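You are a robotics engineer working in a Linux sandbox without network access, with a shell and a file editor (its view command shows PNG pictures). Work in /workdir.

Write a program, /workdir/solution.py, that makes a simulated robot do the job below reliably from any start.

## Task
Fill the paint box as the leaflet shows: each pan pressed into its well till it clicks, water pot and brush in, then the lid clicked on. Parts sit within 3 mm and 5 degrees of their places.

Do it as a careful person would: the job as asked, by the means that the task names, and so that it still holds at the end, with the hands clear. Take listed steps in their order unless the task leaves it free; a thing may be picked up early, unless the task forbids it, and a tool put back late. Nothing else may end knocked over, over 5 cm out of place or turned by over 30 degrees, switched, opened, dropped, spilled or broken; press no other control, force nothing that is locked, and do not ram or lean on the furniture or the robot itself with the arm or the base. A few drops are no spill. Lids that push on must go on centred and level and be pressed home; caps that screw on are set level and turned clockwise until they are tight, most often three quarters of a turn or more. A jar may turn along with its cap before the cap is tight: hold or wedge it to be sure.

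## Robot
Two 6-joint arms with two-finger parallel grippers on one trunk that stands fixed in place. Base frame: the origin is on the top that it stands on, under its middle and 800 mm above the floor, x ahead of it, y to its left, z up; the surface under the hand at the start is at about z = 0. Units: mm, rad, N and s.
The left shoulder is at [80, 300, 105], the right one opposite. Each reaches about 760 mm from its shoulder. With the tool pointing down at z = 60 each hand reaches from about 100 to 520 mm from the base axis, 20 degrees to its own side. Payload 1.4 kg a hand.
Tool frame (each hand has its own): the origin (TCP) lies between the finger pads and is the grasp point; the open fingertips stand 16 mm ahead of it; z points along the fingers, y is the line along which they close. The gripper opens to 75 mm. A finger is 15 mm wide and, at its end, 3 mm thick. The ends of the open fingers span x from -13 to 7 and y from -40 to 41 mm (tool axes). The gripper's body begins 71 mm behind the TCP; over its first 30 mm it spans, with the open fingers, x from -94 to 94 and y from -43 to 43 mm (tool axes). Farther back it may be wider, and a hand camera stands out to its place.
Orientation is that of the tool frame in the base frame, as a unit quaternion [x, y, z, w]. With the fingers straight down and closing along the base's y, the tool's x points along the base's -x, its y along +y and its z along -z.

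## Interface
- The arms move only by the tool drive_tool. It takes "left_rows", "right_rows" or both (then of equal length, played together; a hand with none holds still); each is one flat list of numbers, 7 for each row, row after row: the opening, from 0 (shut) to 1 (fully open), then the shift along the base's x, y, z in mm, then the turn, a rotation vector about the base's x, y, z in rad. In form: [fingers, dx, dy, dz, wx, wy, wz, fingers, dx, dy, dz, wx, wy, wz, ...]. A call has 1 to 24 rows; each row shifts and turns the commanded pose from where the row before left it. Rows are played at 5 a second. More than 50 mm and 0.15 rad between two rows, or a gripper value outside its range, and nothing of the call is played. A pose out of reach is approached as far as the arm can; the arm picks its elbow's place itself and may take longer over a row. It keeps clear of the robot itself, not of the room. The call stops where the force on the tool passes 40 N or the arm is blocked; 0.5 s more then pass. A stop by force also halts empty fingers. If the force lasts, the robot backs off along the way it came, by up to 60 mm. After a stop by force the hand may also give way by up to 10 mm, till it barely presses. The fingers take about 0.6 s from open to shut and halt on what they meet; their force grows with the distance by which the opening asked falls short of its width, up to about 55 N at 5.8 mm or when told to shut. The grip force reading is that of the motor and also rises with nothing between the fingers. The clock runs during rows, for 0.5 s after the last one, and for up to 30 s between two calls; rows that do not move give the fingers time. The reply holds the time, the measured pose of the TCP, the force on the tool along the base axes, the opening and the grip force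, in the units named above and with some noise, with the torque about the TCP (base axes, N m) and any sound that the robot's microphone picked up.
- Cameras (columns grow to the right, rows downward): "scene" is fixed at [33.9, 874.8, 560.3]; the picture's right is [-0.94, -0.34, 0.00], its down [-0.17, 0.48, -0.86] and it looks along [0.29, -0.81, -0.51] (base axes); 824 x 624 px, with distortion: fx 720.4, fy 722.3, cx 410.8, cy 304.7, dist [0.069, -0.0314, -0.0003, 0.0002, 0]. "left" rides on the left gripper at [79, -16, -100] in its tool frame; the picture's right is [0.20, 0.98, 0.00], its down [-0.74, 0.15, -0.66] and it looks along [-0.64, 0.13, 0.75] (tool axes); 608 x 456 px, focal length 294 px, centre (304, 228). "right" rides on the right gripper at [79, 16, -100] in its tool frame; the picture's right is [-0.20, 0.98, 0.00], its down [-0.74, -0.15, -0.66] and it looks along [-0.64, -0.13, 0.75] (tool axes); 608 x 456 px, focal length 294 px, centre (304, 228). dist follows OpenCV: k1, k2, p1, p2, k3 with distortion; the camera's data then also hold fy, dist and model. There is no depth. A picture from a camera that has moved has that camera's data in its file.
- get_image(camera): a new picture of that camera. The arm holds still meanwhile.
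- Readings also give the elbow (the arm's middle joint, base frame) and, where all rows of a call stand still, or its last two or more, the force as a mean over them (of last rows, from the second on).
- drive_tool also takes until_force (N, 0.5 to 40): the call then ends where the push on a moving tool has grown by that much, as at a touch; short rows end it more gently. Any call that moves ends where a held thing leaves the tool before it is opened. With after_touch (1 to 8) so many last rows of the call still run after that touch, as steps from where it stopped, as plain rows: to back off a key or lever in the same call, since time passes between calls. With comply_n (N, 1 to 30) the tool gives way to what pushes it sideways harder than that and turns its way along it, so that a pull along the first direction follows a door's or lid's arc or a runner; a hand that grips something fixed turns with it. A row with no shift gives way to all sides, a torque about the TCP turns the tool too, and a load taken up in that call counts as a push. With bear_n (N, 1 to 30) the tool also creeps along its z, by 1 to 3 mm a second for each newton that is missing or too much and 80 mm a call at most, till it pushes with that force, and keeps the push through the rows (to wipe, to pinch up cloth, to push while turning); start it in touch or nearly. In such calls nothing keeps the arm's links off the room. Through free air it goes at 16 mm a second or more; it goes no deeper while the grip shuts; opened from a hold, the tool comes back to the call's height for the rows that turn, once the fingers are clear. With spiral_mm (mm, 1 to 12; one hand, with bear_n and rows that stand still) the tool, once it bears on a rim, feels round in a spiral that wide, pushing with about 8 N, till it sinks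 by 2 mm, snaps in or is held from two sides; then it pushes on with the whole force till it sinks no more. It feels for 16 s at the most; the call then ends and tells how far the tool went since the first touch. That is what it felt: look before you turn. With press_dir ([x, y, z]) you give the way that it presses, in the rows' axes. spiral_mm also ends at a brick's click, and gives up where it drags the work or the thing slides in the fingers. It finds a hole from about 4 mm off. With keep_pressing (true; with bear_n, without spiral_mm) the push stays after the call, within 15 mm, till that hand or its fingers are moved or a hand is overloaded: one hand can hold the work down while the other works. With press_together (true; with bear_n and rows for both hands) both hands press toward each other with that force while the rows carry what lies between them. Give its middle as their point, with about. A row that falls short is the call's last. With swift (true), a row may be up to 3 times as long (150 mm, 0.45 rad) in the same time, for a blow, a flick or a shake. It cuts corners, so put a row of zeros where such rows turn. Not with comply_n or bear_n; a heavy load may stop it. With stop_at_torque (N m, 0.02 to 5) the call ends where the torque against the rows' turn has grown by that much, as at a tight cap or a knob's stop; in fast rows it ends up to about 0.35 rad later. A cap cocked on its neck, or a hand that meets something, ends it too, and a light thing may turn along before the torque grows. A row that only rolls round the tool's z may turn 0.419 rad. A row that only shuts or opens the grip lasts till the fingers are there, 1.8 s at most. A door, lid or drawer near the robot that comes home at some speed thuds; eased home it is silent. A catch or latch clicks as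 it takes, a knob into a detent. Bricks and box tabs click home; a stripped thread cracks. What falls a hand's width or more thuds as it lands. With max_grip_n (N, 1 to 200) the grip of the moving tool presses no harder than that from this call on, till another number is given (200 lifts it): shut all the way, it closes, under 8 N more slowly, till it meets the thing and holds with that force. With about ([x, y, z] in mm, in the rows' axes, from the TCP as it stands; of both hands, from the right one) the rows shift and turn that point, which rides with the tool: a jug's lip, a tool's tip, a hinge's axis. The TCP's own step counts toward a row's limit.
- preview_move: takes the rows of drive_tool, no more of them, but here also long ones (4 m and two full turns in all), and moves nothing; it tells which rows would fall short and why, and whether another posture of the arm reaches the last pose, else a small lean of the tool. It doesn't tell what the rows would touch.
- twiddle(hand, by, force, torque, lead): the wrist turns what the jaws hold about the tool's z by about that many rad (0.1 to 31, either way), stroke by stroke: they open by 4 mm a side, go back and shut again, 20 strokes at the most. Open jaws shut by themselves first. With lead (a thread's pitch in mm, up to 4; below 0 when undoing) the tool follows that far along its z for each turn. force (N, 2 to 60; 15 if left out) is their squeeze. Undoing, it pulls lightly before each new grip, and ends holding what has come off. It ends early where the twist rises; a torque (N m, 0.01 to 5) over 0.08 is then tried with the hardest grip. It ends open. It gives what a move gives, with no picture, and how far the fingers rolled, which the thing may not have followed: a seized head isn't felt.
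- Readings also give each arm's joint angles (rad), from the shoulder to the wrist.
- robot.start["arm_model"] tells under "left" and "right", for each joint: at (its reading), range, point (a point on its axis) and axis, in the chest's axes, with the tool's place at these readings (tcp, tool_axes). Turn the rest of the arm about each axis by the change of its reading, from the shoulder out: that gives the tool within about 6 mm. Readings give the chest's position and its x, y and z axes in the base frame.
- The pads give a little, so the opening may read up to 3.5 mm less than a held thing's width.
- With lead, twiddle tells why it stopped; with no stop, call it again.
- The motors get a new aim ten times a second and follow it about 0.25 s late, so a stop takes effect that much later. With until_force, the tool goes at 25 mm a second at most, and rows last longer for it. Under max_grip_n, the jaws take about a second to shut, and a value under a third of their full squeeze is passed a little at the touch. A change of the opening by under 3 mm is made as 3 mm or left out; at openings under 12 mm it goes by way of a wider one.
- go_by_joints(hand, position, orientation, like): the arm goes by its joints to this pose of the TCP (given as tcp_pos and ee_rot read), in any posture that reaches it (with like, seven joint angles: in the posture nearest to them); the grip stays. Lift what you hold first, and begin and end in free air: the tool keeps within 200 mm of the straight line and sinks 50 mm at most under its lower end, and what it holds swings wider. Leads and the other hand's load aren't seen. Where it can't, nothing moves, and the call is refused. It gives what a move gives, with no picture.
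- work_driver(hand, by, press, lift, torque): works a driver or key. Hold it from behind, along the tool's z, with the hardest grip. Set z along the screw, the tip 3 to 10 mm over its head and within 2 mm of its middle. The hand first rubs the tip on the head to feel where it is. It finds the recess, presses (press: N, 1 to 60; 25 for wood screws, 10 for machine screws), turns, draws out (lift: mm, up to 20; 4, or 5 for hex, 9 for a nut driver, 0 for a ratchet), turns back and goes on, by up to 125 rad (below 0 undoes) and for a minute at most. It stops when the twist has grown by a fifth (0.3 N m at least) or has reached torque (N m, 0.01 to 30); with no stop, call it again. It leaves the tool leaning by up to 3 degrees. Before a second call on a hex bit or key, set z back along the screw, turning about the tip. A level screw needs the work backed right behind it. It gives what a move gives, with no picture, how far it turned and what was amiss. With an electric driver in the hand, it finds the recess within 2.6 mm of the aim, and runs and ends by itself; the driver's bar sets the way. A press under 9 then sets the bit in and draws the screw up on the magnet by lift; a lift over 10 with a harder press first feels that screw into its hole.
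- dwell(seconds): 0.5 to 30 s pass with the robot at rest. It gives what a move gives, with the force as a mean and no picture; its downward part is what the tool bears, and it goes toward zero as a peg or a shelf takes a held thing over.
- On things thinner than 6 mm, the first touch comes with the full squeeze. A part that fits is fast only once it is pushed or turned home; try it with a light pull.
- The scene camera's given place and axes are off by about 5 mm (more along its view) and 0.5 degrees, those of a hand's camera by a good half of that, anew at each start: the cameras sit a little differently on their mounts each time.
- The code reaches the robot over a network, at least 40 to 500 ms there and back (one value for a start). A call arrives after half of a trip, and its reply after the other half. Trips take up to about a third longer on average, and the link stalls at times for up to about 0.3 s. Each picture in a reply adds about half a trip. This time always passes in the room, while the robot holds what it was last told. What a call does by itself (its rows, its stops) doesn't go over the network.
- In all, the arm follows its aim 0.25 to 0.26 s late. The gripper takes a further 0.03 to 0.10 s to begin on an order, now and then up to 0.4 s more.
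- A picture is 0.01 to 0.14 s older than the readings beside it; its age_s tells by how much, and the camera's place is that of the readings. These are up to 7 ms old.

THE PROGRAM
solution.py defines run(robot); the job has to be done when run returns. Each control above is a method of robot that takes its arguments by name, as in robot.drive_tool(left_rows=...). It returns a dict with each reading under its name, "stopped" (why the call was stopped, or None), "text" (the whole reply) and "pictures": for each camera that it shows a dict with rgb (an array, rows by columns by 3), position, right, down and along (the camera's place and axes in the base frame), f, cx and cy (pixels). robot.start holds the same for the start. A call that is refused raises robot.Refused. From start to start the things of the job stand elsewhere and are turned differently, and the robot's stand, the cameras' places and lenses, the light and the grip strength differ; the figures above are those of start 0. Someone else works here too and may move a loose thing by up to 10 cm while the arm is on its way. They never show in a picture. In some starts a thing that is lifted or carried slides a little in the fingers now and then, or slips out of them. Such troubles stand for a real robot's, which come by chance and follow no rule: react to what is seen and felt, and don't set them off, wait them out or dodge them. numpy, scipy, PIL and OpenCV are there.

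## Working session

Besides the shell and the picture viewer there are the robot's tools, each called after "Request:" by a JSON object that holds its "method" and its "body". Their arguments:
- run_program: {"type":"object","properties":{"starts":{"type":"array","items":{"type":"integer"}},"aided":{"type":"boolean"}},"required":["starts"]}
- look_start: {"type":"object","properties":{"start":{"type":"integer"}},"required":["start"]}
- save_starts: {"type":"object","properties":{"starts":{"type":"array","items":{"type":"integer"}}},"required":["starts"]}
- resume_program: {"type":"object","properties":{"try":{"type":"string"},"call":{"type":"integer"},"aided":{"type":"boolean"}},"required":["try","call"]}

Start 0 reads:
time: 0.0
left_tcp_pos: [397.5, 294.0, 114.5]
left_ee_rot: [-0.003, 1.0, -0.005, -0.006]
left_force: [-0.6, -0.5, -1.1]
left_wrist_torque: [0.02, -0.02, 0.01]
left_finger_gap: 75.0
left_finger_force: 0.1
left_joint angles: [0.01, 0.44, 0.0, 1.332, 1.382, 1.56, 0.014]
left_elbow: [192.0, 299.0, 344.0]
right_tcp_pos: [397.9, -294.6, 122.1]
right_ee_rot: [0.003, 1.0, 0.004, -0.01]
right_force: [0.6, 0.0, -0.6]
right_wrist_torque: [0.01, 0.01, 0.0]
right_finger_gap: 75.0
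right_finger_force: 0.1
right_joint angles: [0.009, 0.452, 0.0, 1.285, 1.426, 1.56, 0.014]
right_elbow: [195.1, -299.2, 343.0]
chest position: [0.1, 0.1, 104.9]
chest axes: [[1.0, 0.0, 0.0], [0.0, 1.0, 0.0], [0.0, 0.0, 1.0]]
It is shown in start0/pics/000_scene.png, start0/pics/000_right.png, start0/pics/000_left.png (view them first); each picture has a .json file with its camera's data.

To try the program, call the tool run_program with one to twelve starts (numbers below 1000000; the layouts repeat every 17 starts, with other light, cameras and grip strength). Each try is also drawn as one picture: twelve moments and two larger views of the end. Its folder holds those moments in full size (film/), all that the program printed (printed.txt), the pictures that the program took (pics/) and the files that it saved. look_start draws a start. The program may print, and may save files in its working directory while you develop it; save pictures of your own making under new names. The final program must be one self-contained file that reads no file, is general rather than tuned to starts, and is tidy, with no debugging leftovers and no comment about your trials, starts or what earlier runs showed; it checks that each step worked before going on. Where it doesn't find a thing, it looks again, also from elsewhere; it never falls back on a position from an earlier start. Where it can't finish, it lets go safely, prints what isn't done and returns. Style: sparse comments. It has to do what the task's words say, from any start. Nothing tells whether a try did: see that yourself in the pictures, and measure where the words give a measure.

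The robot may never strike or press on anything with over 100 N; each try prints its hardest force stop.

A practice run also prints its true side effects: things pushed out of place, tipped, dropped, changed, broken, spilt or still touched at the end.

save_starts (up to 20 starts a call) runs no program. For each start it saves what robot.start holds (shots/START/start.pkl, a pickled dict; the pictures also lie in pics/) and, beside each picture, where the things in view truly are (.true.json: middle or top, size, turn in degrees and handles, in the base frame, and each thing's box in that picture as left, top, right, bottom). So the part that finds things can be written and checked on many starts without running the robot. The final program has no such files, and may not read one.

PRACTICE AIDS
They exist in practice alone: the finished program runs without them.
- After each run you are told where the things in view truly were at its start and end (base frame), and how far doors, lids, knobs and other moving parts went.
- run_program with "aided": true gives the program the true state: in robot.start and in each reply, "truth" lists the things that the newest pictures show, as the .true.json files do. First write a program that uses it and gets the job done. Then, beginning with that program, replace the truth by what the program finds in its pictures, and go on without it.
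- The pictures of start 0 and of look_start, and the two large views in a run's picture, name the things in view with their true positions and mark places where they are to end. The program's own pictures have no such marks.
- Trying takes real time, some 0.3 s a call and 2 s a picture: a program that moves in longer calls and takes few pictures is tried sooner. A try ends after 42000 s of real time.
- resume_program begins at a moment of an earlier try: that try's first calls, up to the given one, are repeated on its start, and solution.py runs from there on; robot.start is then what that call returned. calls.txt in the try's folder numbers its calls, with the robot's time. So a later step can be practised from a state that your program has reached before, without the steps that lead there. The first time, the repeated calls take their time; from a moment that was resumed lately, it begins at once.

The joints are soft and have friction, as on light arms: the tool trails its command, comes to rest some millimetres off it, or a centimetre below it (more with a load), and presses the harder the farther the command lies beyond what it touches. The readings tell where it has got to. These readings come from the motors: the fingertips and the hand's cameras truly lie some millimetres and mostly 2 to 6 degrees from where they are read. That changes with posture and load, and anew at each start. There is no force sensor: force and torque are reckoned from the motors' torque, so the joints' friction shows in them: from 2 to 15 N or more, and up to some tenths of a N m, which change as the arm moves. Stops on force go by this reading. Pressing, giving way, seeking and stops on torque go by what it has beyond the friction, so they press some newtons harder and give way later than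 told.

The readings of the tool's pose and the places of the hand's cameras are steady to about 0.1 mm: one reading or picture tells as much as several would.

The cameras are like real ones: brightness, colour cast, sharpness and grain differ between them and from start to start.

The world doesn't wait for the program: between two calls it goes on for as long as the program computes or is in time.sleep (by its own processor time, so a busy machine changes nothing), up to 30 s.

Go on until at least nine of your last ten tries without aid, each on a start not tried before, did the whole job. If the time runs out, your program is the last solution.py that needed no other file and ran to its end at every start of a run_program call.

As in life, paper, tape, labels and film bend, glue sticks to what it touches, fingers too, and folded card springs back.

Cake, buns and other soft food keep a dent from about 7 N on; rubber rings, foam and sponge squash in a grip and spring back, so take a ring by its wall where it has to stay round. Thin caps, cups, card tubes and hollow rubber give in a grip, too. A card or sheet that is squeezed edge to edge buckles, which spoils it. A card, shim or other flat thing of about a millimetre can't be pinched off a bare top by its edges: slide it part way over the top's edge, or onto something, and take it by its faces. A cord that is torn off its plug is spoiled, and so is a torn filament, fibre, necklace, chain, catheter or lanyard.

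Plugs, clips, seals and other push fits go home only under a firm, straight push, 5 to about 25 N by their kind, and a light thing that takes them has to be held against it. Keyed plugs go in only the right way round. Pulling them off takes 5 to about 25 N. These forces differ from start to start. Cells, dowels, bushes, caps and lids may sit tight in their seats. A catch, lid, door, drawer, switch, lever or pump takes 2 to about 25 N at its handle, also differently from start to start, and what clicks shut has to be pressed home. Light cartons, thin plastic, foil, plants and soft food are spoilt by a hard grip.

```bash
cd /workdir; ls -laR . | head -50; cat start0/pics/*.json; nproc; free -g; python3 -c "import sys,numpy,scipy,cv2,PIL;print(sys.version,numpy.__version__,scipy.__version__,cv2.__version__,PIL.__version__)"
```

```text
.:
total 16
drwxr-xr-x  4 agent agent 4096 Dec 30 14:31 .
drwxr-xr-x 22 root  root  4096 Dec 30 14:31 ..
drwxr-xr-x  2 agent agent 4096 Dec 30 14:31 pics
drwxr-xr-x  3 agent agent 4096 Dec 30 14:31 start0

./pics:
total 8
drwxr-xr-x 2 agent agent 4096 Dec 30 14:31 .
drwxr-xr-x 4 agent agent 4096 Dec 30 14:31 ..

./start0:
total 12
drwxr-xr-x 3 agent agent 4096 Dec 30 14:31 .
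drwxr-xr-x 4 agent agent 4096 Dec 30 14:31 ..
drwxr-xr-x 2 agent agent 4096 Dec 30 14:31 pics

./start0/pics:
total 1524
drwxr-xr-x 2 agent agent   4096 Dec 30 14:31 .
drwxr-xr-x 3 agent agent   4096 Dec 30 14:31 ..
-rw-r--r-- 1 agent agent    196 Jan  1  1970 000_left.json
-rw-r--r-- 1 agent agent 437759 Jan  1  1970 000_left.png
-rw-r--r-- 1 agent agent    196 Jan  1  1970 000_right.json
-rw-r--r-- 1 agent agent 352395 Jan  1  1970 000_right.png
-rw-r--r-- 1 agent agent    273 Jan  1  1970 000_scene.json
-rw-r--r-- 1 agent agent 743724 Jan  1  1970 000_scene.png
{"position": [319.9, 278.6, 214.8], "right": [-0.2077, 0.9781, -0.0092], "down": [0.7453, 0.1643, 0.6462], "along": [0.6336, 0.1273, -0.7631], "f": 294.5, "cx": 304.0, "cy": 228.0, "age_s": 0.049}{"position": [321.5, -279.4, 223.8], "right": [0.2071, 0.9783, 0.0043], "down": [0.7508, -0.1617, 0.6404], "along": [0.6272, -0.1294, -0.768], "f": 294.5, "cx": 304.0, "cy": 228.0, "age_s": 0.045}{"position": [33.9, 874.8, 560.3], "right": [-0.9413, -0.3377, 0.0], "down": [-0.1735, 0.4836, -0.8579], "along": [0.2897, -0.8075, -0.5138], "f": 720.4, "cx": 410.8, "cy": 304.7, "fy": 722.3, "dist": [0.069, -0.0314, -0.0003, 0.0002, 0], "model": "radial", "age_s": 0.023}2
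               total        used        free      shared  buff/cache   available
Mem:               3           0           3           0           0           3
Swap:              0           0           0
3.13.15 (main, Aug  5 2026, 12:25:43) [GCC 15.3.0] 2.3.5 1.16.1 4.12.0 12.3.0
```

View /workdir/start0/pics/000_scene.png

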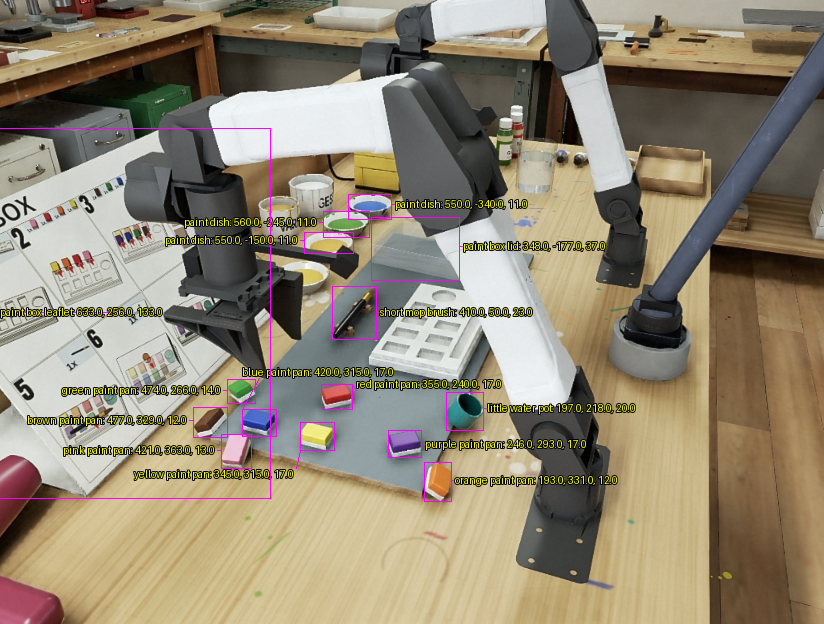

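View /workdir/start0/pics/000_left.png

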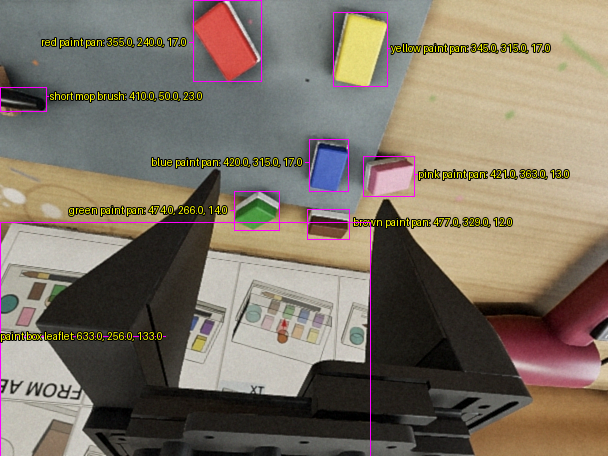

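View /workdir/start0/pics/000_right.png

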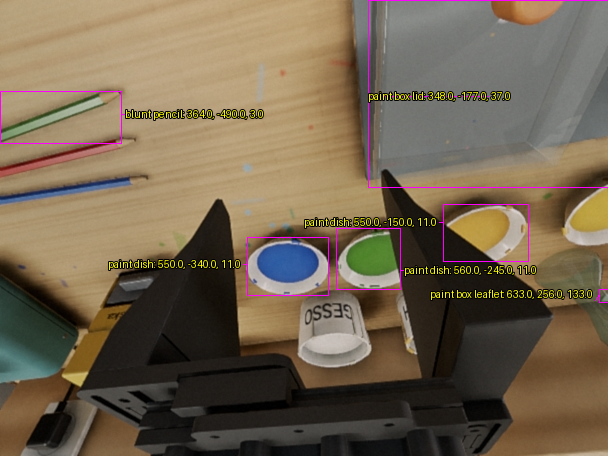

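Request:
{"method": "save_starts", "body": {"starts": [0,1,2,3,4,5,6,7,8,9,10,11,12,13,14,15,16]}}

```text
shots/0: start.pkl, pics/000_scene.true.json, pics/000_right.true.json, pics/000_left.true.json
shots/1: start.pkl, pics/000_scene.true.json, pics/000_right.true.json, pics/000_left.true.json
shots/2: start.pkl, pics/000_scene.true.json, pics/000_right.true.json, pics/000_left.true.json
shots/3: start.pkl, pics/000_scene.true.json, pics/000_right.true.json, pics/000_left.true.json
shots/4: start.pkl, pics/000_scene.true.json, pics/000_right.true.json, pics/000_left.true.json
shots/5: start.pkl, pics/000_scene.true.json, pics/000_right.true.json, pics/000_left.true.json
shots/6: start.pkl, pics/000_scene.true.json, pics/000_right.true.json, pics/000_left.true.json
shots/7: start.pkl, pics/000_scene.true.json, pics/000_right.true.json, pics/000_left.true.json
shots/8: start.pkl, pics/000_scene.true.json, pics/000_right.true.json, pics/000_left.true.json
shots/9: start.pkl, pics/000_scene.true.json, pics/000_right.true.json, pics/000_left.true.json
shots/10: start.pkl, pics/000_scene.true.json, pics/000_right.true.json, pics/000_left.true.json
shots/11: start.pkl, pics/000_scene.true.json, pics/000_right.true.json, pics/000_left.true.json
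shots/12: start.pkl, pics/000_scene.true.json, pics/000_right.true.json, pics/000_left.true.json
shots/13: start.pkl, pics/000_scene.true.json, pics/000_right.true.json, pics/000_left.true.json
shots/14: start.pkl, pics/000_scene.true.json, pics/000_right.true.json, pics/000_left.true.json
shots/15: start.pkl, pics/000_scene.true.json, pics/000_right.true.json, pics/000_left.true.json
shots/16: start.pkl, pics/000_scene.true.json, pics/000_right.true.json, pics/000_left.true.json
```

```bash
cd /workdir; ls shots/0 shots/0/pics; cat shots/0/pics/000_scene.true.json; echo; python3 -c "
import pickle
s=pickle.load(open('shots/0/start.pkl','rb'))
for k,v in s.items():
    if k=='pictures':
        for c,p in v.items(): print(c,{a:(b.shape if hasattr(b,'shape') else b) for a,b in p.items()})
    else: print(k,repr(v))
"
```

```text
shots/0:
pics
start.pkl

shots/0/pics:
000_left.json
000_left.png
000_left.true.json
000_right.json
000_right.png
000_right.true.json
000_scene.json
000_scene.png
000_scene.true.json
{"time_s": 0.0, "things": [{"name": "little water pot", "centre": [197.0, 218.0, 20.0], "size": [36.0, 36.0, 27.0], "yaw": 26.0, "tilt": 29, "foot_top_z": [-3.0, 43.0], "box": [446, 392, 483, 430]}, {"name": "short mop brush", "centre": [410.0, 50.0, 23.0], "size": [12.0, 12.0, 150.0], "yaw": 59.0, "tilt": 90, "foot_top_z": [17.0, 29.0], "box": [332, 286, 376, 339]}, {"name": "yellow paint pan", "centre": [345.0, 315.0, 17.0], "size": [22.0, 33.0, 16.0], "yaw": -90.0, "tilt": 0, "foot_top_z": [9.0, 25.0], "box": [300, 422, 334, 450]}, {"name": "orange paint pan", "centre": [193.0, 331.0, 12.0], "size": [22.0, 33.0, 16.0], "yaw": -170.0, "tilt": 34, "foot_top_z": [-1.0, 25.0], "box": [424, 462, 451, 501]}, {"name": "red paint pan", "centre": [355.0, 240.0, 17.0], "size":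 [22.0, 33.0, 16.0], "yaw": -50.0, "tilt": 0, "foot_top_z": [9.0, 25.0], "box": [321, 384, 352, 409]}, {"name": "pink paint pan", "centre": [421.0, 363.0, 13.0], "size": [22.0, 33.0, 16.0], "yaw": 10.0, "tilt": 21, "foot_top_z": [0.0, 26.0], "box": [221, 434, 251, 468]}, {"name": "purple paint pan", "centre": [246.0, 293.0, 17.0], "size": [22.0, 33.0, 16.0], "yaw": -54.0, "tilt": 0, "foot_top_z": [9.0, 25.0], "box": [388, 430, 421, 457]}, {"name": "blue paint pan", "centre": [420.0, 315.0, 17.0], "size": [22.0, 33.0, 16.0], "yaw": -90.0, "tilt": 0, "foot_top_z": [9.0, 25.0], "box": [242, 409, 276, 436]}, {"name": "green paint pan", "centre": [474.0, 266.0, 14.0], "size": [22.0, 33.0, 16.0], "yaw": -123.0, "tilt": 21, "foot_top_z": [-1.0, 29.0], "box": [227, 379, 255, 403]}, {"name": "brown paint pan", "centre": [477.0, 329.0, 12.0], "size": [22.0, 33.0, 16.0], "yaw": -179.0, "tilt": 28, "foot_top_z": [-1.0, 24.0], "box": [193, 407, 227, 437]}, {"name": "paint box lid", "centre": [348.0, -177.0, 37.0], "size": [210.0, 125.0, 55.0], "yaw": -5.0, "tilt": 0, "foot_top_z": [9.0, 64.0], "box": [371, 217, 459, 280]}, {"name": "paint dish", "centre": [550.0, -340.0, 11.0], "size": [86.0, 82.0, 22.0], "yaw": 90.0, "tilt": 0, "foot_top_z": [0.0, 22.0], "box": [348, 194, 391, 219]}, {"name": "paint dish", "centre": [560.0, -245.0, 11.0], "size": [86.0, 82.0, 22.0], "yaw": 90.0, "tilt": 0, "foot_top_z": [0.0, 22.0], "box": [323, 211, 369, 237]}, {"name": "paint box leaflet", "centre": [633.0, 256.0, 133.0], "size": [420.0, 193.0, 265.0], "yaw": -90.0, "tilt": 0, "foot_top_z": [0.0, 265.0], "box": [-15, 128, 270, 498]}, {"name": "blunt pencil", "centre": [364.0, -490.0, 3.0], "size": [165.0, 8.0, 7.0], "yaw": 95.0, "tilt": 0, "foot_top_z": [0.0, 7.0]}, {"name": "paint dish", "centre":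 [550.0, -150.0, 11.0], "size": [86.0, 82.0, 22.0], "yaw": 90.0, "tilt": 0, "foot_top_z": [0.0, 22.0], "box": [304, 232, 353, 253]}]}
stopped None
text 'time: 0.0\nleft_tcp_pos: [397.5, 294.0, 114.5]\nleft_ee_rot: [-0.003, 1.0, -0.005, -0.006]\nleft_force: [-0.6, -0.5, -1.1]\nleft_wrist_torque: [0.02, -0.02, 0.01]\nleft_finger_gap: 75.0\nleft_finger_force: 0.1\nleft_joint angles: [0.01, 0.44, 0.0, 1.332, 1.382, 1.56, 0.014]\nleft_elbow: [192.0, 299.0, 344.0]\nright_tcp_pos: [397.9, -294.6, 122.1]\nright_ee_rot: [0.003, 1.0, 0.004, -0.01]\nright_force: [0.6, 0.0, -0.6]\nright_wrist_torque: [0.01, 0.01, 0.0]\nright_finger_gap: 75.0\nright_finger_force: 0.1\nright_joint angles: [0.009, 0.452, 0.0, 1.285, 1.426, 1.56, 0.014]\nright_elbow: [195.1, -299.2, 343.0]\nchest position: [0.1, 0.1, 104.9]\nchest axes: [[1.0, 0.0, 0.0], [0.0, 1.0, 0.0], [0.0, 0.0, 1.0]]'
time 0.0
left_tcp_pos [397.5, 294.0, 114.5]
left_ee_rot [-0.003, 1.0, -0.005, -0.006]
left_force [-0.6, -0.5, -1.1]
left_wrist_torque [0.02, -0.02, 0.01]
left_finger_gap 75.0
left_finger_force 0.1
left_joint angles [0.01, 0.44, 0.0, 1.332, 1.382, 1.56, 0.014]
left_elbow [192.0, 299.0, 344.0]
right_tcp_pos [397.9, -294.6, 122.1]
right_ee_rot [0.003, 1.0, 0.004, -0.01]
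right_force [0.6, 0.0, -0.6]
right_wrist_torque [0.01, 0.01, 0.0]
right_finger_gap 75.0
right_finger_force 0.1
right_joint angles [0.009, 0.452, 0.0, 1.285, 1.426, 1.56, 0.014]
right_elbow [195.1, -299.2, 343.0]
chest position [0.1, 0.1, 104.9]
chest axes [[1.0, 0.0, 0.0], [0.0, 1.0, 0.0], [0.0, 0.0, 1.0]]
scene {'position': (3,), 'right': (3,), 'down': (3,), 'along': (3,), 'f': 720.4, 'cx': 410.8, 'cy': 304.7, 'fy': 722.3, 'dist': (5,), 'model': 'radial', 'age_s': 0.023, 'rgb': (624, 824, 3)}
right {'position': (3,), 'right': (3,), 'down': (3,), 'along': (3,), 'f': 294.5, 'cx': 304.0, 'cy': 228.0, 'age_s': 0.045, 'rgb': (456, 608, 3)}
left {'position': (3,), 'right': (3,), 'down': (3,), 'along': (3,), 'f': 294.5, 'cx': 304.0, 'cy': 228.0, 'age_s': 0.049, 'rgb': (456, 608, 3)}
arm_model {'left': {'at': [0.0103, 0.43895, 0.0, 1.33169, 1.38265, 1.55998, 0.01484], 'range': [[-2.58309, 3.01942], [-1.53589, 2.05949], [0.0, 0.0], [0.03491, 3.05433], [-1.53589, 1.53589], [0.03491, 3.10669], [-2.05949, 2.05949]], 'point': [[60.0, 300.0, -40.9], [80.0, 299.8, 0.0], [80.0, 299.8, 0.0], [192.2, 298.6, 239.0], [444.2, 296.0, 249.2], [482.8, 295.6, 174.7], [442.9, 295.7, 139.9]], 'axis': [[0.0, 0.0, -1.0], [0.0103, 0.9999, 0.0], [0.0, 0.0, 0.0], [0.0103, 0.9999, 0.0], [0.0103, 0.9999, 0.0], [0.9999, -0.0103, -0.0118], [0.0119, 0.0107, 0.9999]], 'slides': [False, False, False, False, False, False, False], 'tcp': [397.4, 294.1, 9.4], 'tool_axes': [[-0.9999, -0.0044, 0.0119], [-0.0046, 0.9999, -0.0106], [-0.0119, -0.0107, -0.9999]]}, 'right': {'at': [0.00942, 0.45169, 0.0, 1.28421, 1.42593, 1.5612, 0.01396], 'range': [[-2.58309, 3.01942], [-1.53589, 2.05949], [0.0, 0.0], [0.03491, 3.05433], [-1.53589, 1.53589], [0.03491, 3.10669], [-2.05949, 2.05949]], 'point': [[60.0, -300.0, -40.9], [80.0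, -299.8, 0.0], [80.0, -299.8, 0.0], [195.2, -298.7, 237.6], [446.8, -296.3, 256.5], [484.7, -296.0, 181.7], [444.5, -296.0, 147.2]], 'axis': [[0.0, 0.0, 1.0], [-0.0094, 1.0, 0.0], [0.0, 0.0, 0.0], [-0.0094, 1.0, 0.0], [-0.0094, 1.0, 0.0], [-0.9998, -0.0094, 0.0203], [-0.0204, 0.0094, -0.9997]], 'slides': [False, False, False, False, False, False, False], 'tcp': [397.9, -294.6, 17.1], 'tool_axes': [[-0.9998, 0.0045, 0.0205], [0.0047, 0.9999, 0.0094], [-0.0204, 0.0094, -0.9997]]}}
```

View /workdir/shots/0/pics/000_scene.png

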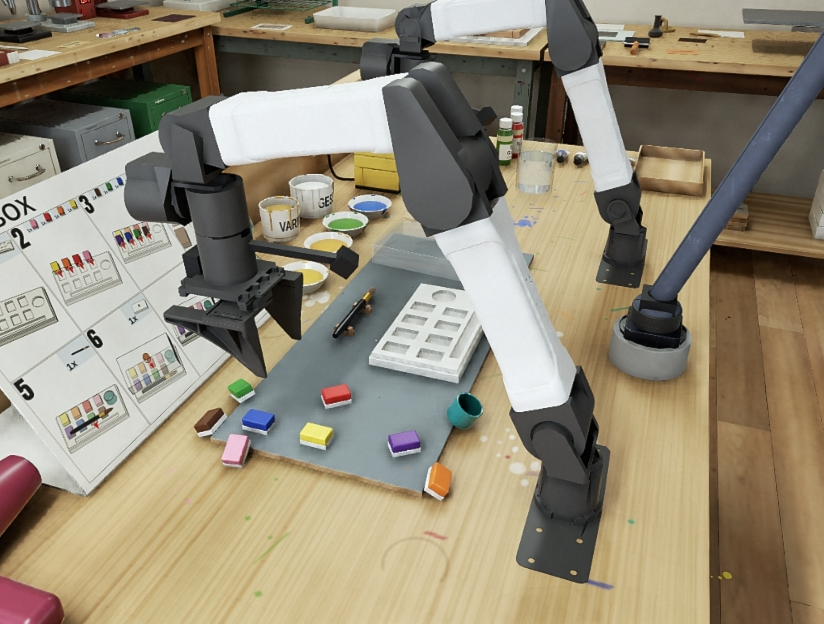

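```bash
cd /workdir; mkdir -p tmp; cat > tools_montage.py <<'E'
import sys,cv2,numpy as np
def montage(files,out,cols=2,scale=1.0,crop=None,labels=None):
    ims=[]
    for i,f in enumerate(files):
        im=cv2.imread(f) if isinstance(f,str) else f
        if crop: im=im[crop[1]:crop[3],crop[0]:crop[2]]
        im=cv2.resize(im,None,fx=scale,fy=scale,interpolation=cv2.INTER_CUBIC if scale>1 else cv2.INTER_AREA)
        t=labels[i] if labels else (f[-28:] if isinstance(f,str) else str(i))
        cv2.putText(im,t,(3,14),0,0.45,(0,0,0),3);cv2.putText(im,t,(3,14),0,0.45,(0,255,255),1)
        ims.append(im)
    h=max(i.shape[0] for i in ims);w=max(i.shape[1] for i in ims)
    rows=(len(ims)+cols-1)//cols
    M=np.zeros((rows*h,cols*w,3),np.uint8)
    for k,im in enumerate(ims):
        r,c=divmod(k,cols);M[r*h:r*h+im.shape[0],c*w:c*w+im.shape[1]]=im
    cv2.imwrite(out,M)
if __name__=='__main__':
    montage(sys.argv[4:],sys.argv[1],int(sys.argv[2]),float(sys.argv[3]))
E
python3 tools_montage.py tmp/m1.png 2 1 shots/{1,2,3,4}/pics/000_scene.png
python3 tools_montage.py tmp/m2.png 3 0.75 shots/{5,6,7,8,9,10}/pics/000_scene.png
python3 tools_montage.py tmp/m3.png 3 0.75 shots/{11,12,13,14,15,16}/pics/000_scene.png
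python3 - <<'E'
import json,pickle
for s in range(17):
    t=json.load(open(f'shots/{s}/pics/000_scene.true.json'))['things']
    st=pickle.load(open(f'shots/{s}/start.pkl','rb'))
    print('--',s,st['left_tcp_pos'],st['right_tcp_pos'],st['pictures']['scene']['position'],st['chest position'])
    print('  ', '; '.join(f"{x['name'].replace(' paint pan','').replace('paint box ','')} {[int(v) for v in x['centre']]} y{x['yaw']:.0f} t{x['tilt']}" for x in t if 'dish' not in x['name'] and 'pencil' not in x['name']))
E
```

```text
-- 0 [397.5, 294.0, 114.5] [397.9, -294.6, 122.1] [ 33.9 874.8 560.3] [0.1, 0.1, 104.9]
   little water pot [197, 218, 20] y26 t29; short mop brush [410, 50, 23] y59 t90; yellow [345, 315, 17] y-90 t0; orange [193, 331, 12] y-170 t34; red [355, 240, 17] y-50 t0; pink [421, 363, 13] y10 t21; purple [246, 293, 17] y-54 t0; blue [420, 315, 17] y-90 t0; green [474, 266, 14] y-123 t21; brown [477, 329, 12] y-179 t28; lid [348, -177, 37] y-5 t0; leaflet [633, 256, 133] y-90 t0
-- 1 [397.2, 294.7, 114.8] [398.1, -295.1, 121.7] [  -7.1 -553.9  861.6] [0.1, 0.1, 105.2]
   little water pot [240, 220, 23] y118 t0; short mop brush [410, -50, 23] y55 t90; yellow [380, 155, 17] y16 t0; orange [207, 162, 17] y-57 t0; red [378, 289, 8] y39 t0; pink [336, 154, 17] y-7 t0; purple [270, 159, 17] y-90 t0; blue [437, 255, 16] y-157 t28; green [423, 349, 8] y-144 t0; brown [469, 156, 16] y45 t31; lid [324, -327, 37] y-166 t0; leaflet [620, 155, 133] y-92 t0
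-- 2 [397.8, 294.7, 114.7] [398.2, -295.1, 121.8] [-400.2 -680.2  993.9] [-0.0, 0.1, 105.1]
   little water pot [238, 165, 23] y74 t0; short mop brush [360, 0, 23] y57 t90; yellow [319, 262, 17] y-32 t0; orange [213, 285, 17] y-25 t0; red [331, 198, 17] y28 t0; pink [417, 355, 8] y91 t0; purple [224, 227, 17] y82 t0; blue [294, 373, 8] y-53 t0; green [365, 287, 17] y2 t0; brown [422, 242, 15] y84 t27; lid [276, -283, 37] y166 t0; leaflet [566, 198, 133] y-88 t0; gesso tub [610, -360, 30] y-90 t0
-- 3 [157.4, 538.2, 123.2] [399.3, -294.7, 127.5] [ -30.2 -342.9  952. ] [-0.0, -0.1, 104.8]
   little water pot [247, 276, 23] y-124 t0; short mop brush [410, 100, 23] y61 t90; yellow [378, 378, 17] y176 t0; orange [229, 395, 17] y-75 t0; red [453, 465, 8] y107 t0; pink [430, 314, 17] y-165 t0; purple [301, 388, 17] y34 t0; blue [337, 492, 8] y43 t0; green [371, 320, 17] y-58 t0; brown [341, 264, 17] y-51 t0; lid [375, -196, 37] y-103 t0
-- 4 [398.4, 294.3, 119.2] [398.6, -295.0, 125.4] [-269.  -572.7 1145.4] [-0.1, 0.1, 104.9]
   little water pot [215, 228, 23] y83 t0; short mop brush [410, 50, 23] y54 t90; yellow [344, 289, 17] y-26 t0; orange [294, 199, 17] y159 t0; red [409, 388, 8] y122 t0; pink [342, 410, 8] y-4 t0; purple [210, 339, 17] y42 t0; blue [391, 278, 17] y-157 t0; green [348, 206, 17] y-42 t0; brown [471, 431, 8] y-130 t0; lid [317, -191, 37] y131 t0; leaflet [625, 247, 133] y-88 t0
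-- 5 [397.0, 294.5, 114.0] [398.4, -294.7, 122.3] [  15.  -569.1  894.7] [-0.1, 0.1, 105.0]Traceback (most recent call last):
  File "<stdin>", line 6, in <module>
  File "<stdin>", line 6, in <genexpr>
KeyError: 'yaw'
```

View /workdir/tmp/m1.png

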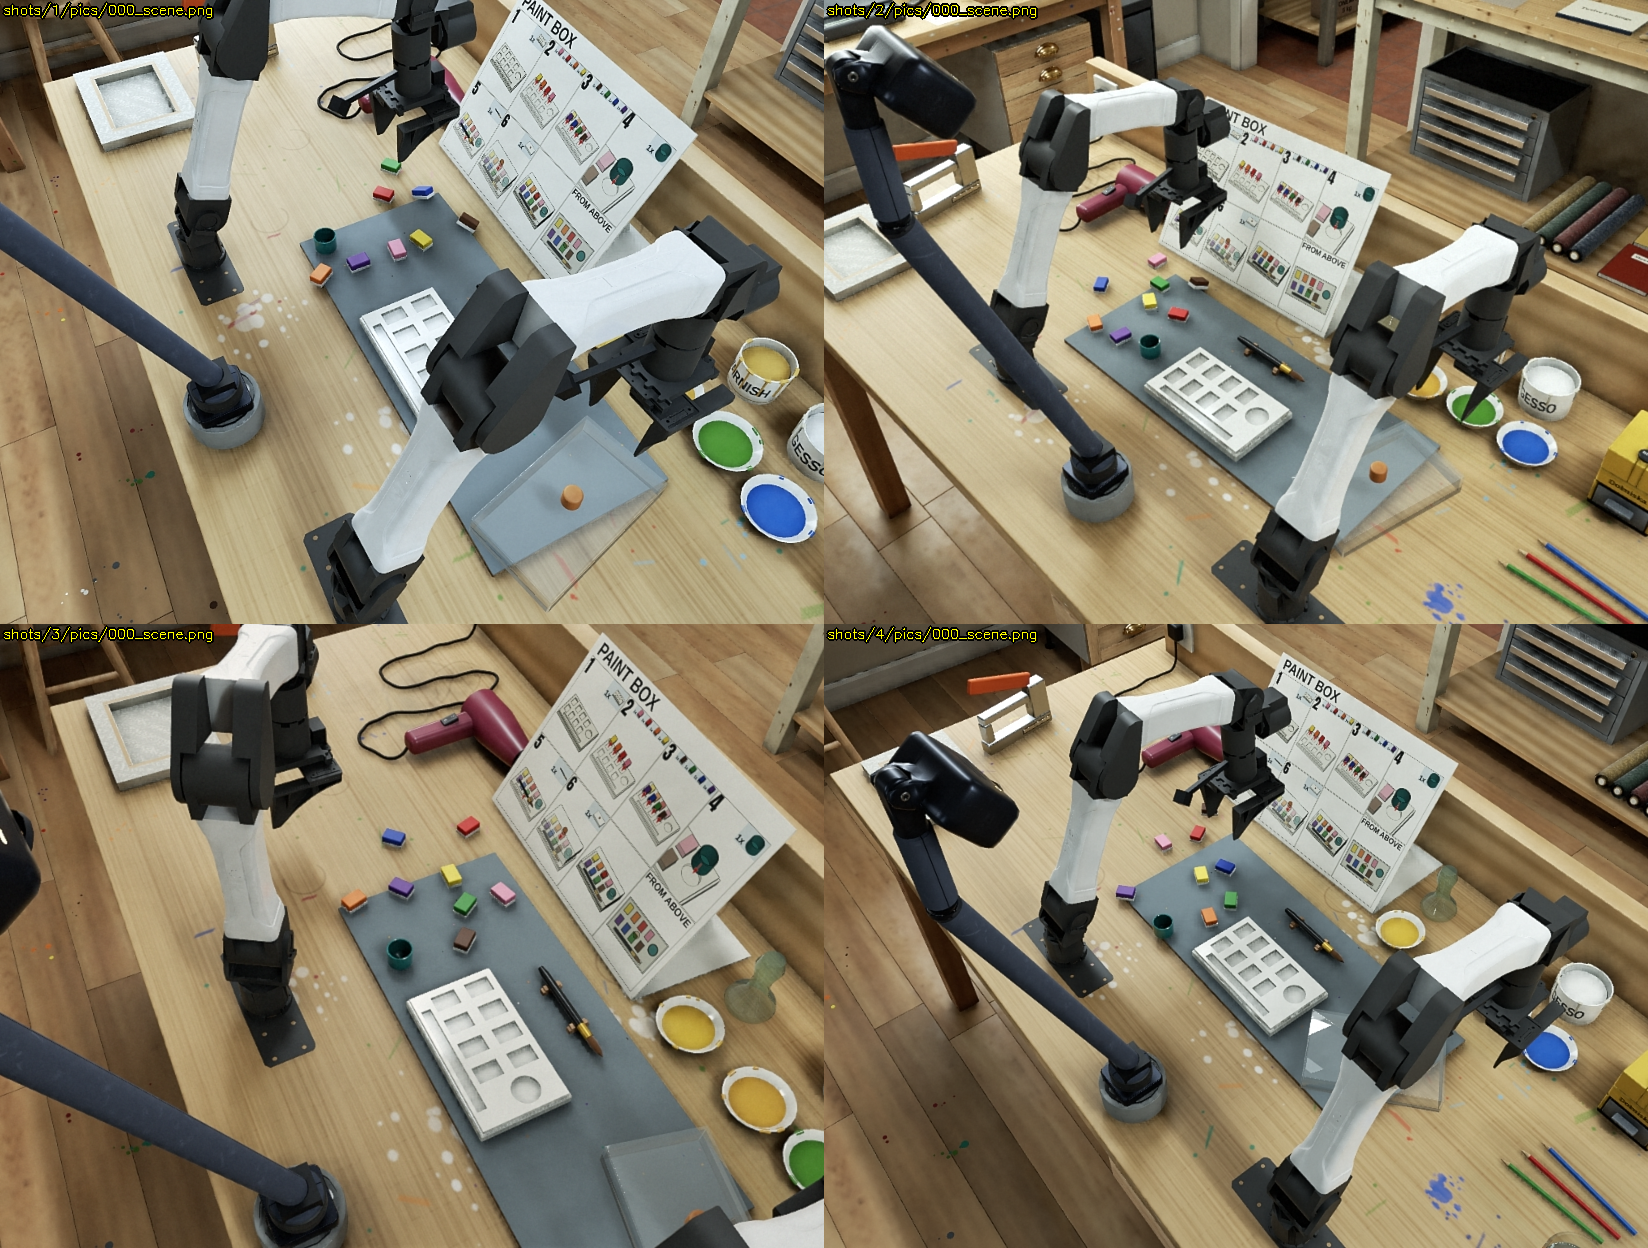

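```bash
cd /workdir; python3 - <<'E'
import json,pickle
for s in range(5,17):
    d={}
    for c in ['scene','left','right']:
        for x in json.load(open(f'shots/{s}/pics/000_{c}.true.json'))['things']: d[x['name']]=x
    t=d.values()
    st=pickle.load(open(f'shots/{s}/start.pkl','rb'))
    print('--',s,st['left_tcp_pos'],st['right_tcp_pos'],st['pictures']['scene']['position'])
    print('  ', '; '.join(f"{x['name'].replace(' paint pan','').replace('paint box ','')} {[int(v) for v in x.get('centre',[])]} y{x.get('yaw',0):.0f} t{x.get('tilt')}" for x in t if 'dish' not in x['name'] and 'pencil' not in x['name']))
    for x in t:
        if 'yaw' not in x: print('     ',x)
E
```

```text
-- 5 [397.0, 294.5, 114.0] [398.4, -294.7, 122.3] [  15.  -569.1  894.7]
   little water pot [290, 53, 23] y-115 t0; short mop brush [410, -150, 23] y58 t90; yellow [468, 235, 8] y-176 t0; orange [262, -12, 17] y61 t0; red [395, 129, 17] y55 t0; pink [345, 3, 17] y-90 t0; purple [223, 96, 17] y6 t0; blue [402, 214, 8] y-173 t0; green [353, 237, 8] y-105 t0; brown [473, 131, 14] y91 t27; lid [363, -349, 37] y-170 t0; hair dryer switch [518, 412, 51] y0 tNone; board [335, -150, 11] y-90 t0; hair dryer [533, 368, 36] y-90 t1
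      {'name': 'hair dryer switch', 'centre': [518.0, 412.0, 51.0], 'handles': [[517.0, 413.0, 55.0]], 'moves': 'turns', 'axis': [-0.01, 1.0, -0.02], 'pivot': [519.0, 412.0, 48.0], 'now': -12.0, 'shut_open': [-12.0, 12.0]}
-- 6 [398.2, 294.4, 114.5] [398.9, -295.2, 121.9] [-124.6 -643.4 1168.4]
   little water pot [296, 206, 23] y177 t0; short mop brush [410, 50, 23] y55 t90; yellow [456, 447, 8] y-172 t0; orange [284, 357, 15] y-34 t23; red [475, 262, 14] y29 t31; pink [333, 454, 8] y-75 t0; purple [231, 235, 17] y-88 t0; blue [361, 365, 12] y180 t18; green [345, 259, 17] y-90 t0; brown [417, 374, 8] y-84 t0; lid [301, -229, 36] y-158 t5; leaflet [610, 249, 133] y-88 t0
-- 7 [397.7, 294.1, 115.0] [397.2, -294.5, 122.4] [ -12.4 -582.1  883.3]
   little water pot [219, 105, 23] y89 t0; short mop brush [410, -50, 23] y59 t90; yellow [471, 265, 8] y-120 t0; orange [274, 112, 17] y140 t0; red [386, 159, 17] y-114 t0; pink [326, 104, 17] y36 t0; purple [209, 207, 17] y33 t0; blue [374, 214, 17] y1 t0; green [348, 317, 8] y-29 t0; brown [420, 103, 17] y-90 t0; lid [369, -307, 37] y-28 t0; leaflet [608, 150, 133] y-89 t0
-- 8 [397.5, 295.1, 114.2] [398.3, -294.3, 121.5] [  76.6   57.1 1059. ]
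   little water pot [222, 41, 23] y-40 t0; short mop brush [410, -150, 23] y56 t90; yellow [480, 99, 8] y0 t0; orange [198, 123, 15] y-113 t24; red [333, 230, 8] y84 t0; pink [339, 143, 17] y-21 t0; purple [291, 141, 17] y85 t0; blue [422, 198, 8] y-134 t0; green [406, 131, 17] y-89 t0; brown [394, 80, 17] y52 t0; lid [324, -400, 37] y171 t0; board [335, -150, 11] y-90 t0; hair dryer [533, 368, 36] y-90 t1; porcelain paint box [285, -150, 19] y-90 t0
-- 9 [397.1, 294.7, 121.7] [397.7, -294.6, 125.7] [-203.7 -358.6  884.2]
   little water pot [220, 103, 23] y-90 t0; short mop brush [360, -50, 23] y56 t90; yellow [310, 149, 17] y-103 t0; orange [134, 253, 11] y-14 t90; red [309, 307, 8] y142 t0; pink [273, 202, 17] y47 t0; purple [146, 88, 14] y76 t22; blue [426, 145, 12] y-6 t35; green [424, 201, 14] y94 t24; brown [376, 329, 8] y9 t0; lid [281, -242, 37] y174 t0; leaflet [569, 150, 133] y-94 t0
-- 10 [397.2, 294.1, 114.5] [397.5, -294.9, 122.1] [  90.8 -572.6  874.4]
   little water pot [280, 186, 23] y65 t0; short mop brush [410, 0, 23] y58 t90; yellow [358, 335, 8] y-48 t0; orange [309, 278, 17] y9 t0; red [341, 213, 17] y23 t0; pink [478, 270, 8] y176 t0; purple [196, 154, 14] y54 t22; blue [412, 267, 17] y-177 t0; green [437, 396, 8] y-76 t0; brown [351, 139, 17] y59 t0; lid [338, -279, 37] y25 t0; leaflet [624, 205, 133] y-88 t0
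-- 11 [398.1, 294.0, 114.4] [398.2, -295.0, 122.4] [-128.5 -550.2  865.3]
   little water pot [215, 163, 23] y-177 t0; short mop brush [410, -50, 23] y55 t90; yellow [325, 270, 8] y116 t0; orange [282, 115, 17] y129 t0; red [476, 322, 8] y170 t0; pink [480, 138, 8] y-1 t0; purple [270, 159, 17] y-90 t0; blue [449, 190, 17] y65 t0; green [374, 149, 17] y-45 t0; brown [420, 103, 17] y-90 t0; lid [305, -310, 37] y-52 t0; hair dryer switch [518, 512, 51] y0 tNone
      {'name': 'hair dryer switch', 'centre': [518.0, 512.0, 51.0], 'handles': [[517.0, 513.0, 55.0]], 'moves': 'turns', 'axis': [-0.01, 1.0, -0.02], 'pivot': [519.0, 512.0, 48.0], 'now': -12.0, 'shut_open': [-12.0, 12.0]}
-- 12 [398.1, 294.2, 114.8] [399.1, -295.2, 121.9] [-125.8 -610.9  839.6]
   little water pot [233, 93, 23] y-149 t0; short mop brush [410, -50, 23] y62 t90; yellow [362, 231, 17] y-73 t0; orange [197, 249, 14] y79 t27; red [490, 231, 11] y168 t90; pink [345, 103, 17] y-90 t0; purple [261, 222, 17] y141 t0; blue [363, 154, 17] y100 t0; green [431, 145, 17] y-110 t0; brown [420, 103, 17] y-90 t0; lid [374, -329, 37] y-73 t0; leaflet [605, 140, 133] y-90 t0
-- 13 [397.4, 295.2, 114.1] [397.6, -294.5, 121.8] [-460.4 -679.4 1071.3]
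   little water pot [236, 138, 23] y89 t0; short mop brush [360, 0, 23] y54 t90; yellow [283, 312, 13] y-165 t20; orange [165, 293, 17] y-54 t0; red [342, 216, 17] y-11 t0; pink [293, 194, 17] y-44 t0; purple [181, 209, 17] y135 t0; blue [295, 137, 17] y-6 t0; green [440, 276, 11] y156 t90; brown [351, 279, 17] y82 t0; lid [263, -281, 37] y65 t0; leaflet [555, 190, 133] y-90 t0; gesso tub [610, -360, 30] y-90 t0
-- 14 [396.8, 294.3, 114.5] [397.8, -295.0, 121.6] [-107.9 -506.6  934.3]
   little water pot [291, 171, 23] y-134 t0; short mop brush [410, -50, 23] y62 t90; yellow [324, 233, 17] y30 t0; orange [194, 167, 12] y-3 t31; red [450, 259, 14] y147 t22; pink [489, 157, 8] y180 t0; purple [198, 220, 14] y-95 t26; blue [409, 195, 17] y-80 t0; green [345, 159, 17] y-90 t0; brown [386, 245, 17] y29 t0; lid [382, -325, 37] y92 t0; hair dryer switch [518, 512, 51] y0 tNone
      {'name': 'hair dryer switch', 'centre': [518.0, 512.0, 51.0], 'handles': [[517.0, 513.0, 55.0]], 'moves': 'turns', 'axis': [-0.01, 1.0, -0.02], 'pivot': [519.0, 512.0, 48.0], 'now': -12.0, 'shut_open': [-12.0, 12.0]}
-- 15 [397.9, 294.2, 114.5] [398.9, -295.0, 122.1] [-136.1 -477.3  867.2]
   little water pot [291, 188, 23] y74 t0; short mop brush [410, -50, 23] y63 t90; yellow [365, 311, 8] y22 t0; orange [191, 125, 8] y180 t0; red [371, 236, 17] y-179 t0; pink [407, 174, 17] y180 t0; purple [295, 245, 17] y-107 t0; blue [472, 146, 14] y87 t27; green [475, 266, 11] y40 t90; brown [420, 103, 17] y-90 t0; lid [371, -327, 37] y-31 t0; leaflet [617, 149, 133] y-88 t0
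-- 16 [397.7, 294.6, 116.1] [397.6, -294.6, 122.0] [ -628.5 -1131.1  1170.6]
   little water pot [460, -149, 23] y-122 t0; short mop brush [410, -50, 23] y55 t90; yellow [474, 320, 8] y95 t0; orange [233, 241, 17] y-50 t0; red [324, 177, 17] y47 t0; pink [370, 304, 8] y149 t0; purple [218, 183, 17] y-102 t0; blue [373, 245, 17] y-83 t0; green [360, 116, 17] y-104 t0; brown [432, 266, 13] y148 t18; lid [303, -349, 37] y67 t0; leaflet [605, 140, 133] y-90 t0
```

View /workdir/tmp/m2.png

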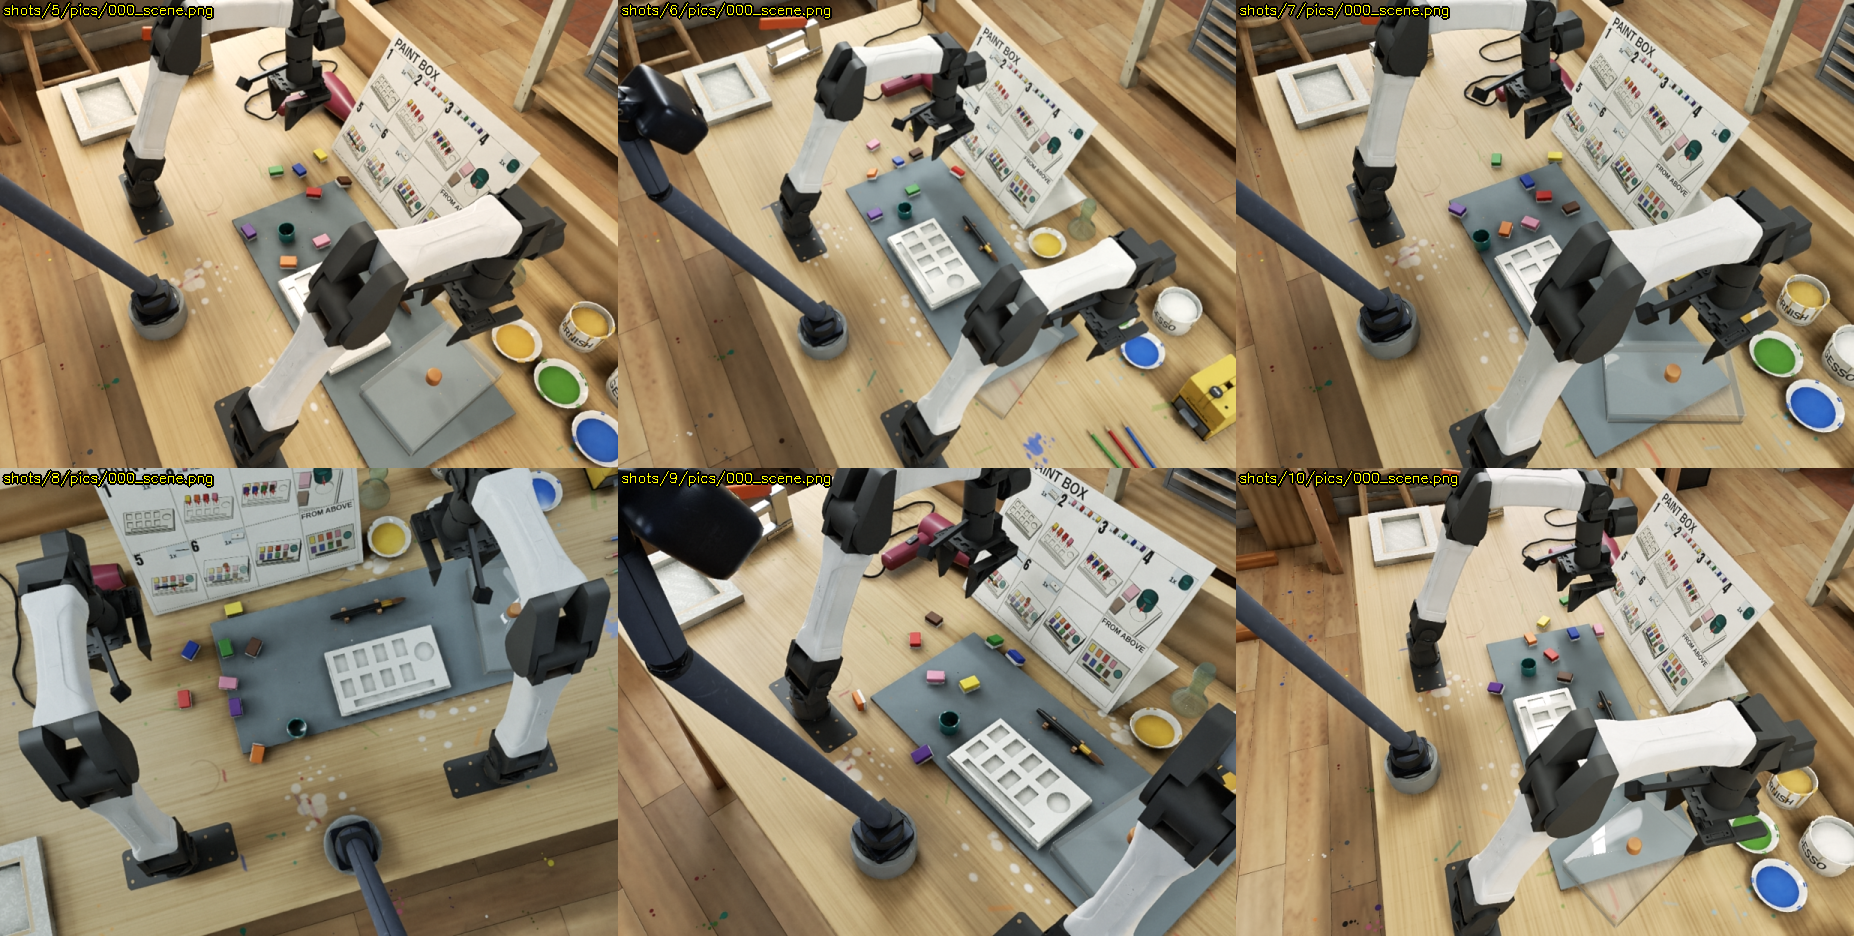

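View /workdir/tmp/m3.png

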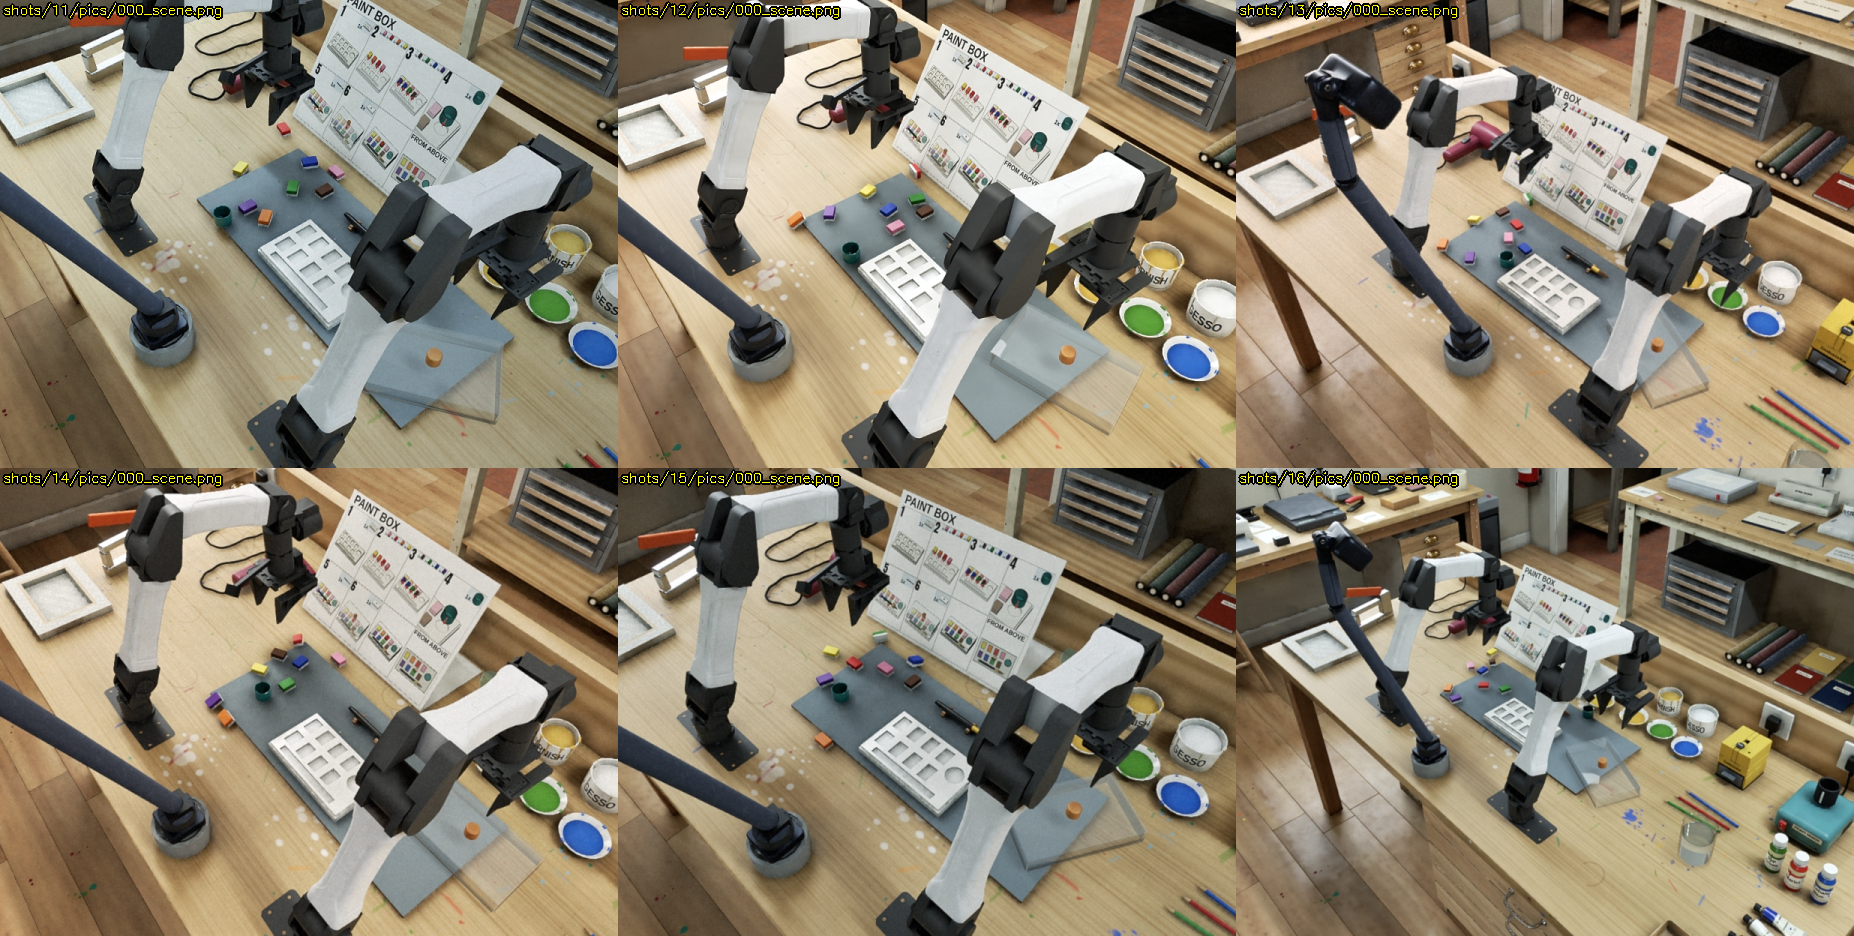

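```bash
cd /workdir; python3 - <<'E'
import cv2,numpy as np
im=cv2.imread('shots/3/pics/000_scene.png')
src=np.float32([[604,8],[796,206],[636,378],[494,178]])
dst=np.float32([[0,0],[1260,0],[1260,900],[0,900]])
w=cv2.warpPerspective(im,cv2.getPerspectiveTransform(src,dst),(1260,900),flags=cv2.INTER_CUBIC)
cv2.imwrite('tmp/leaf.png',w)
E
```

```text
(no output)
```

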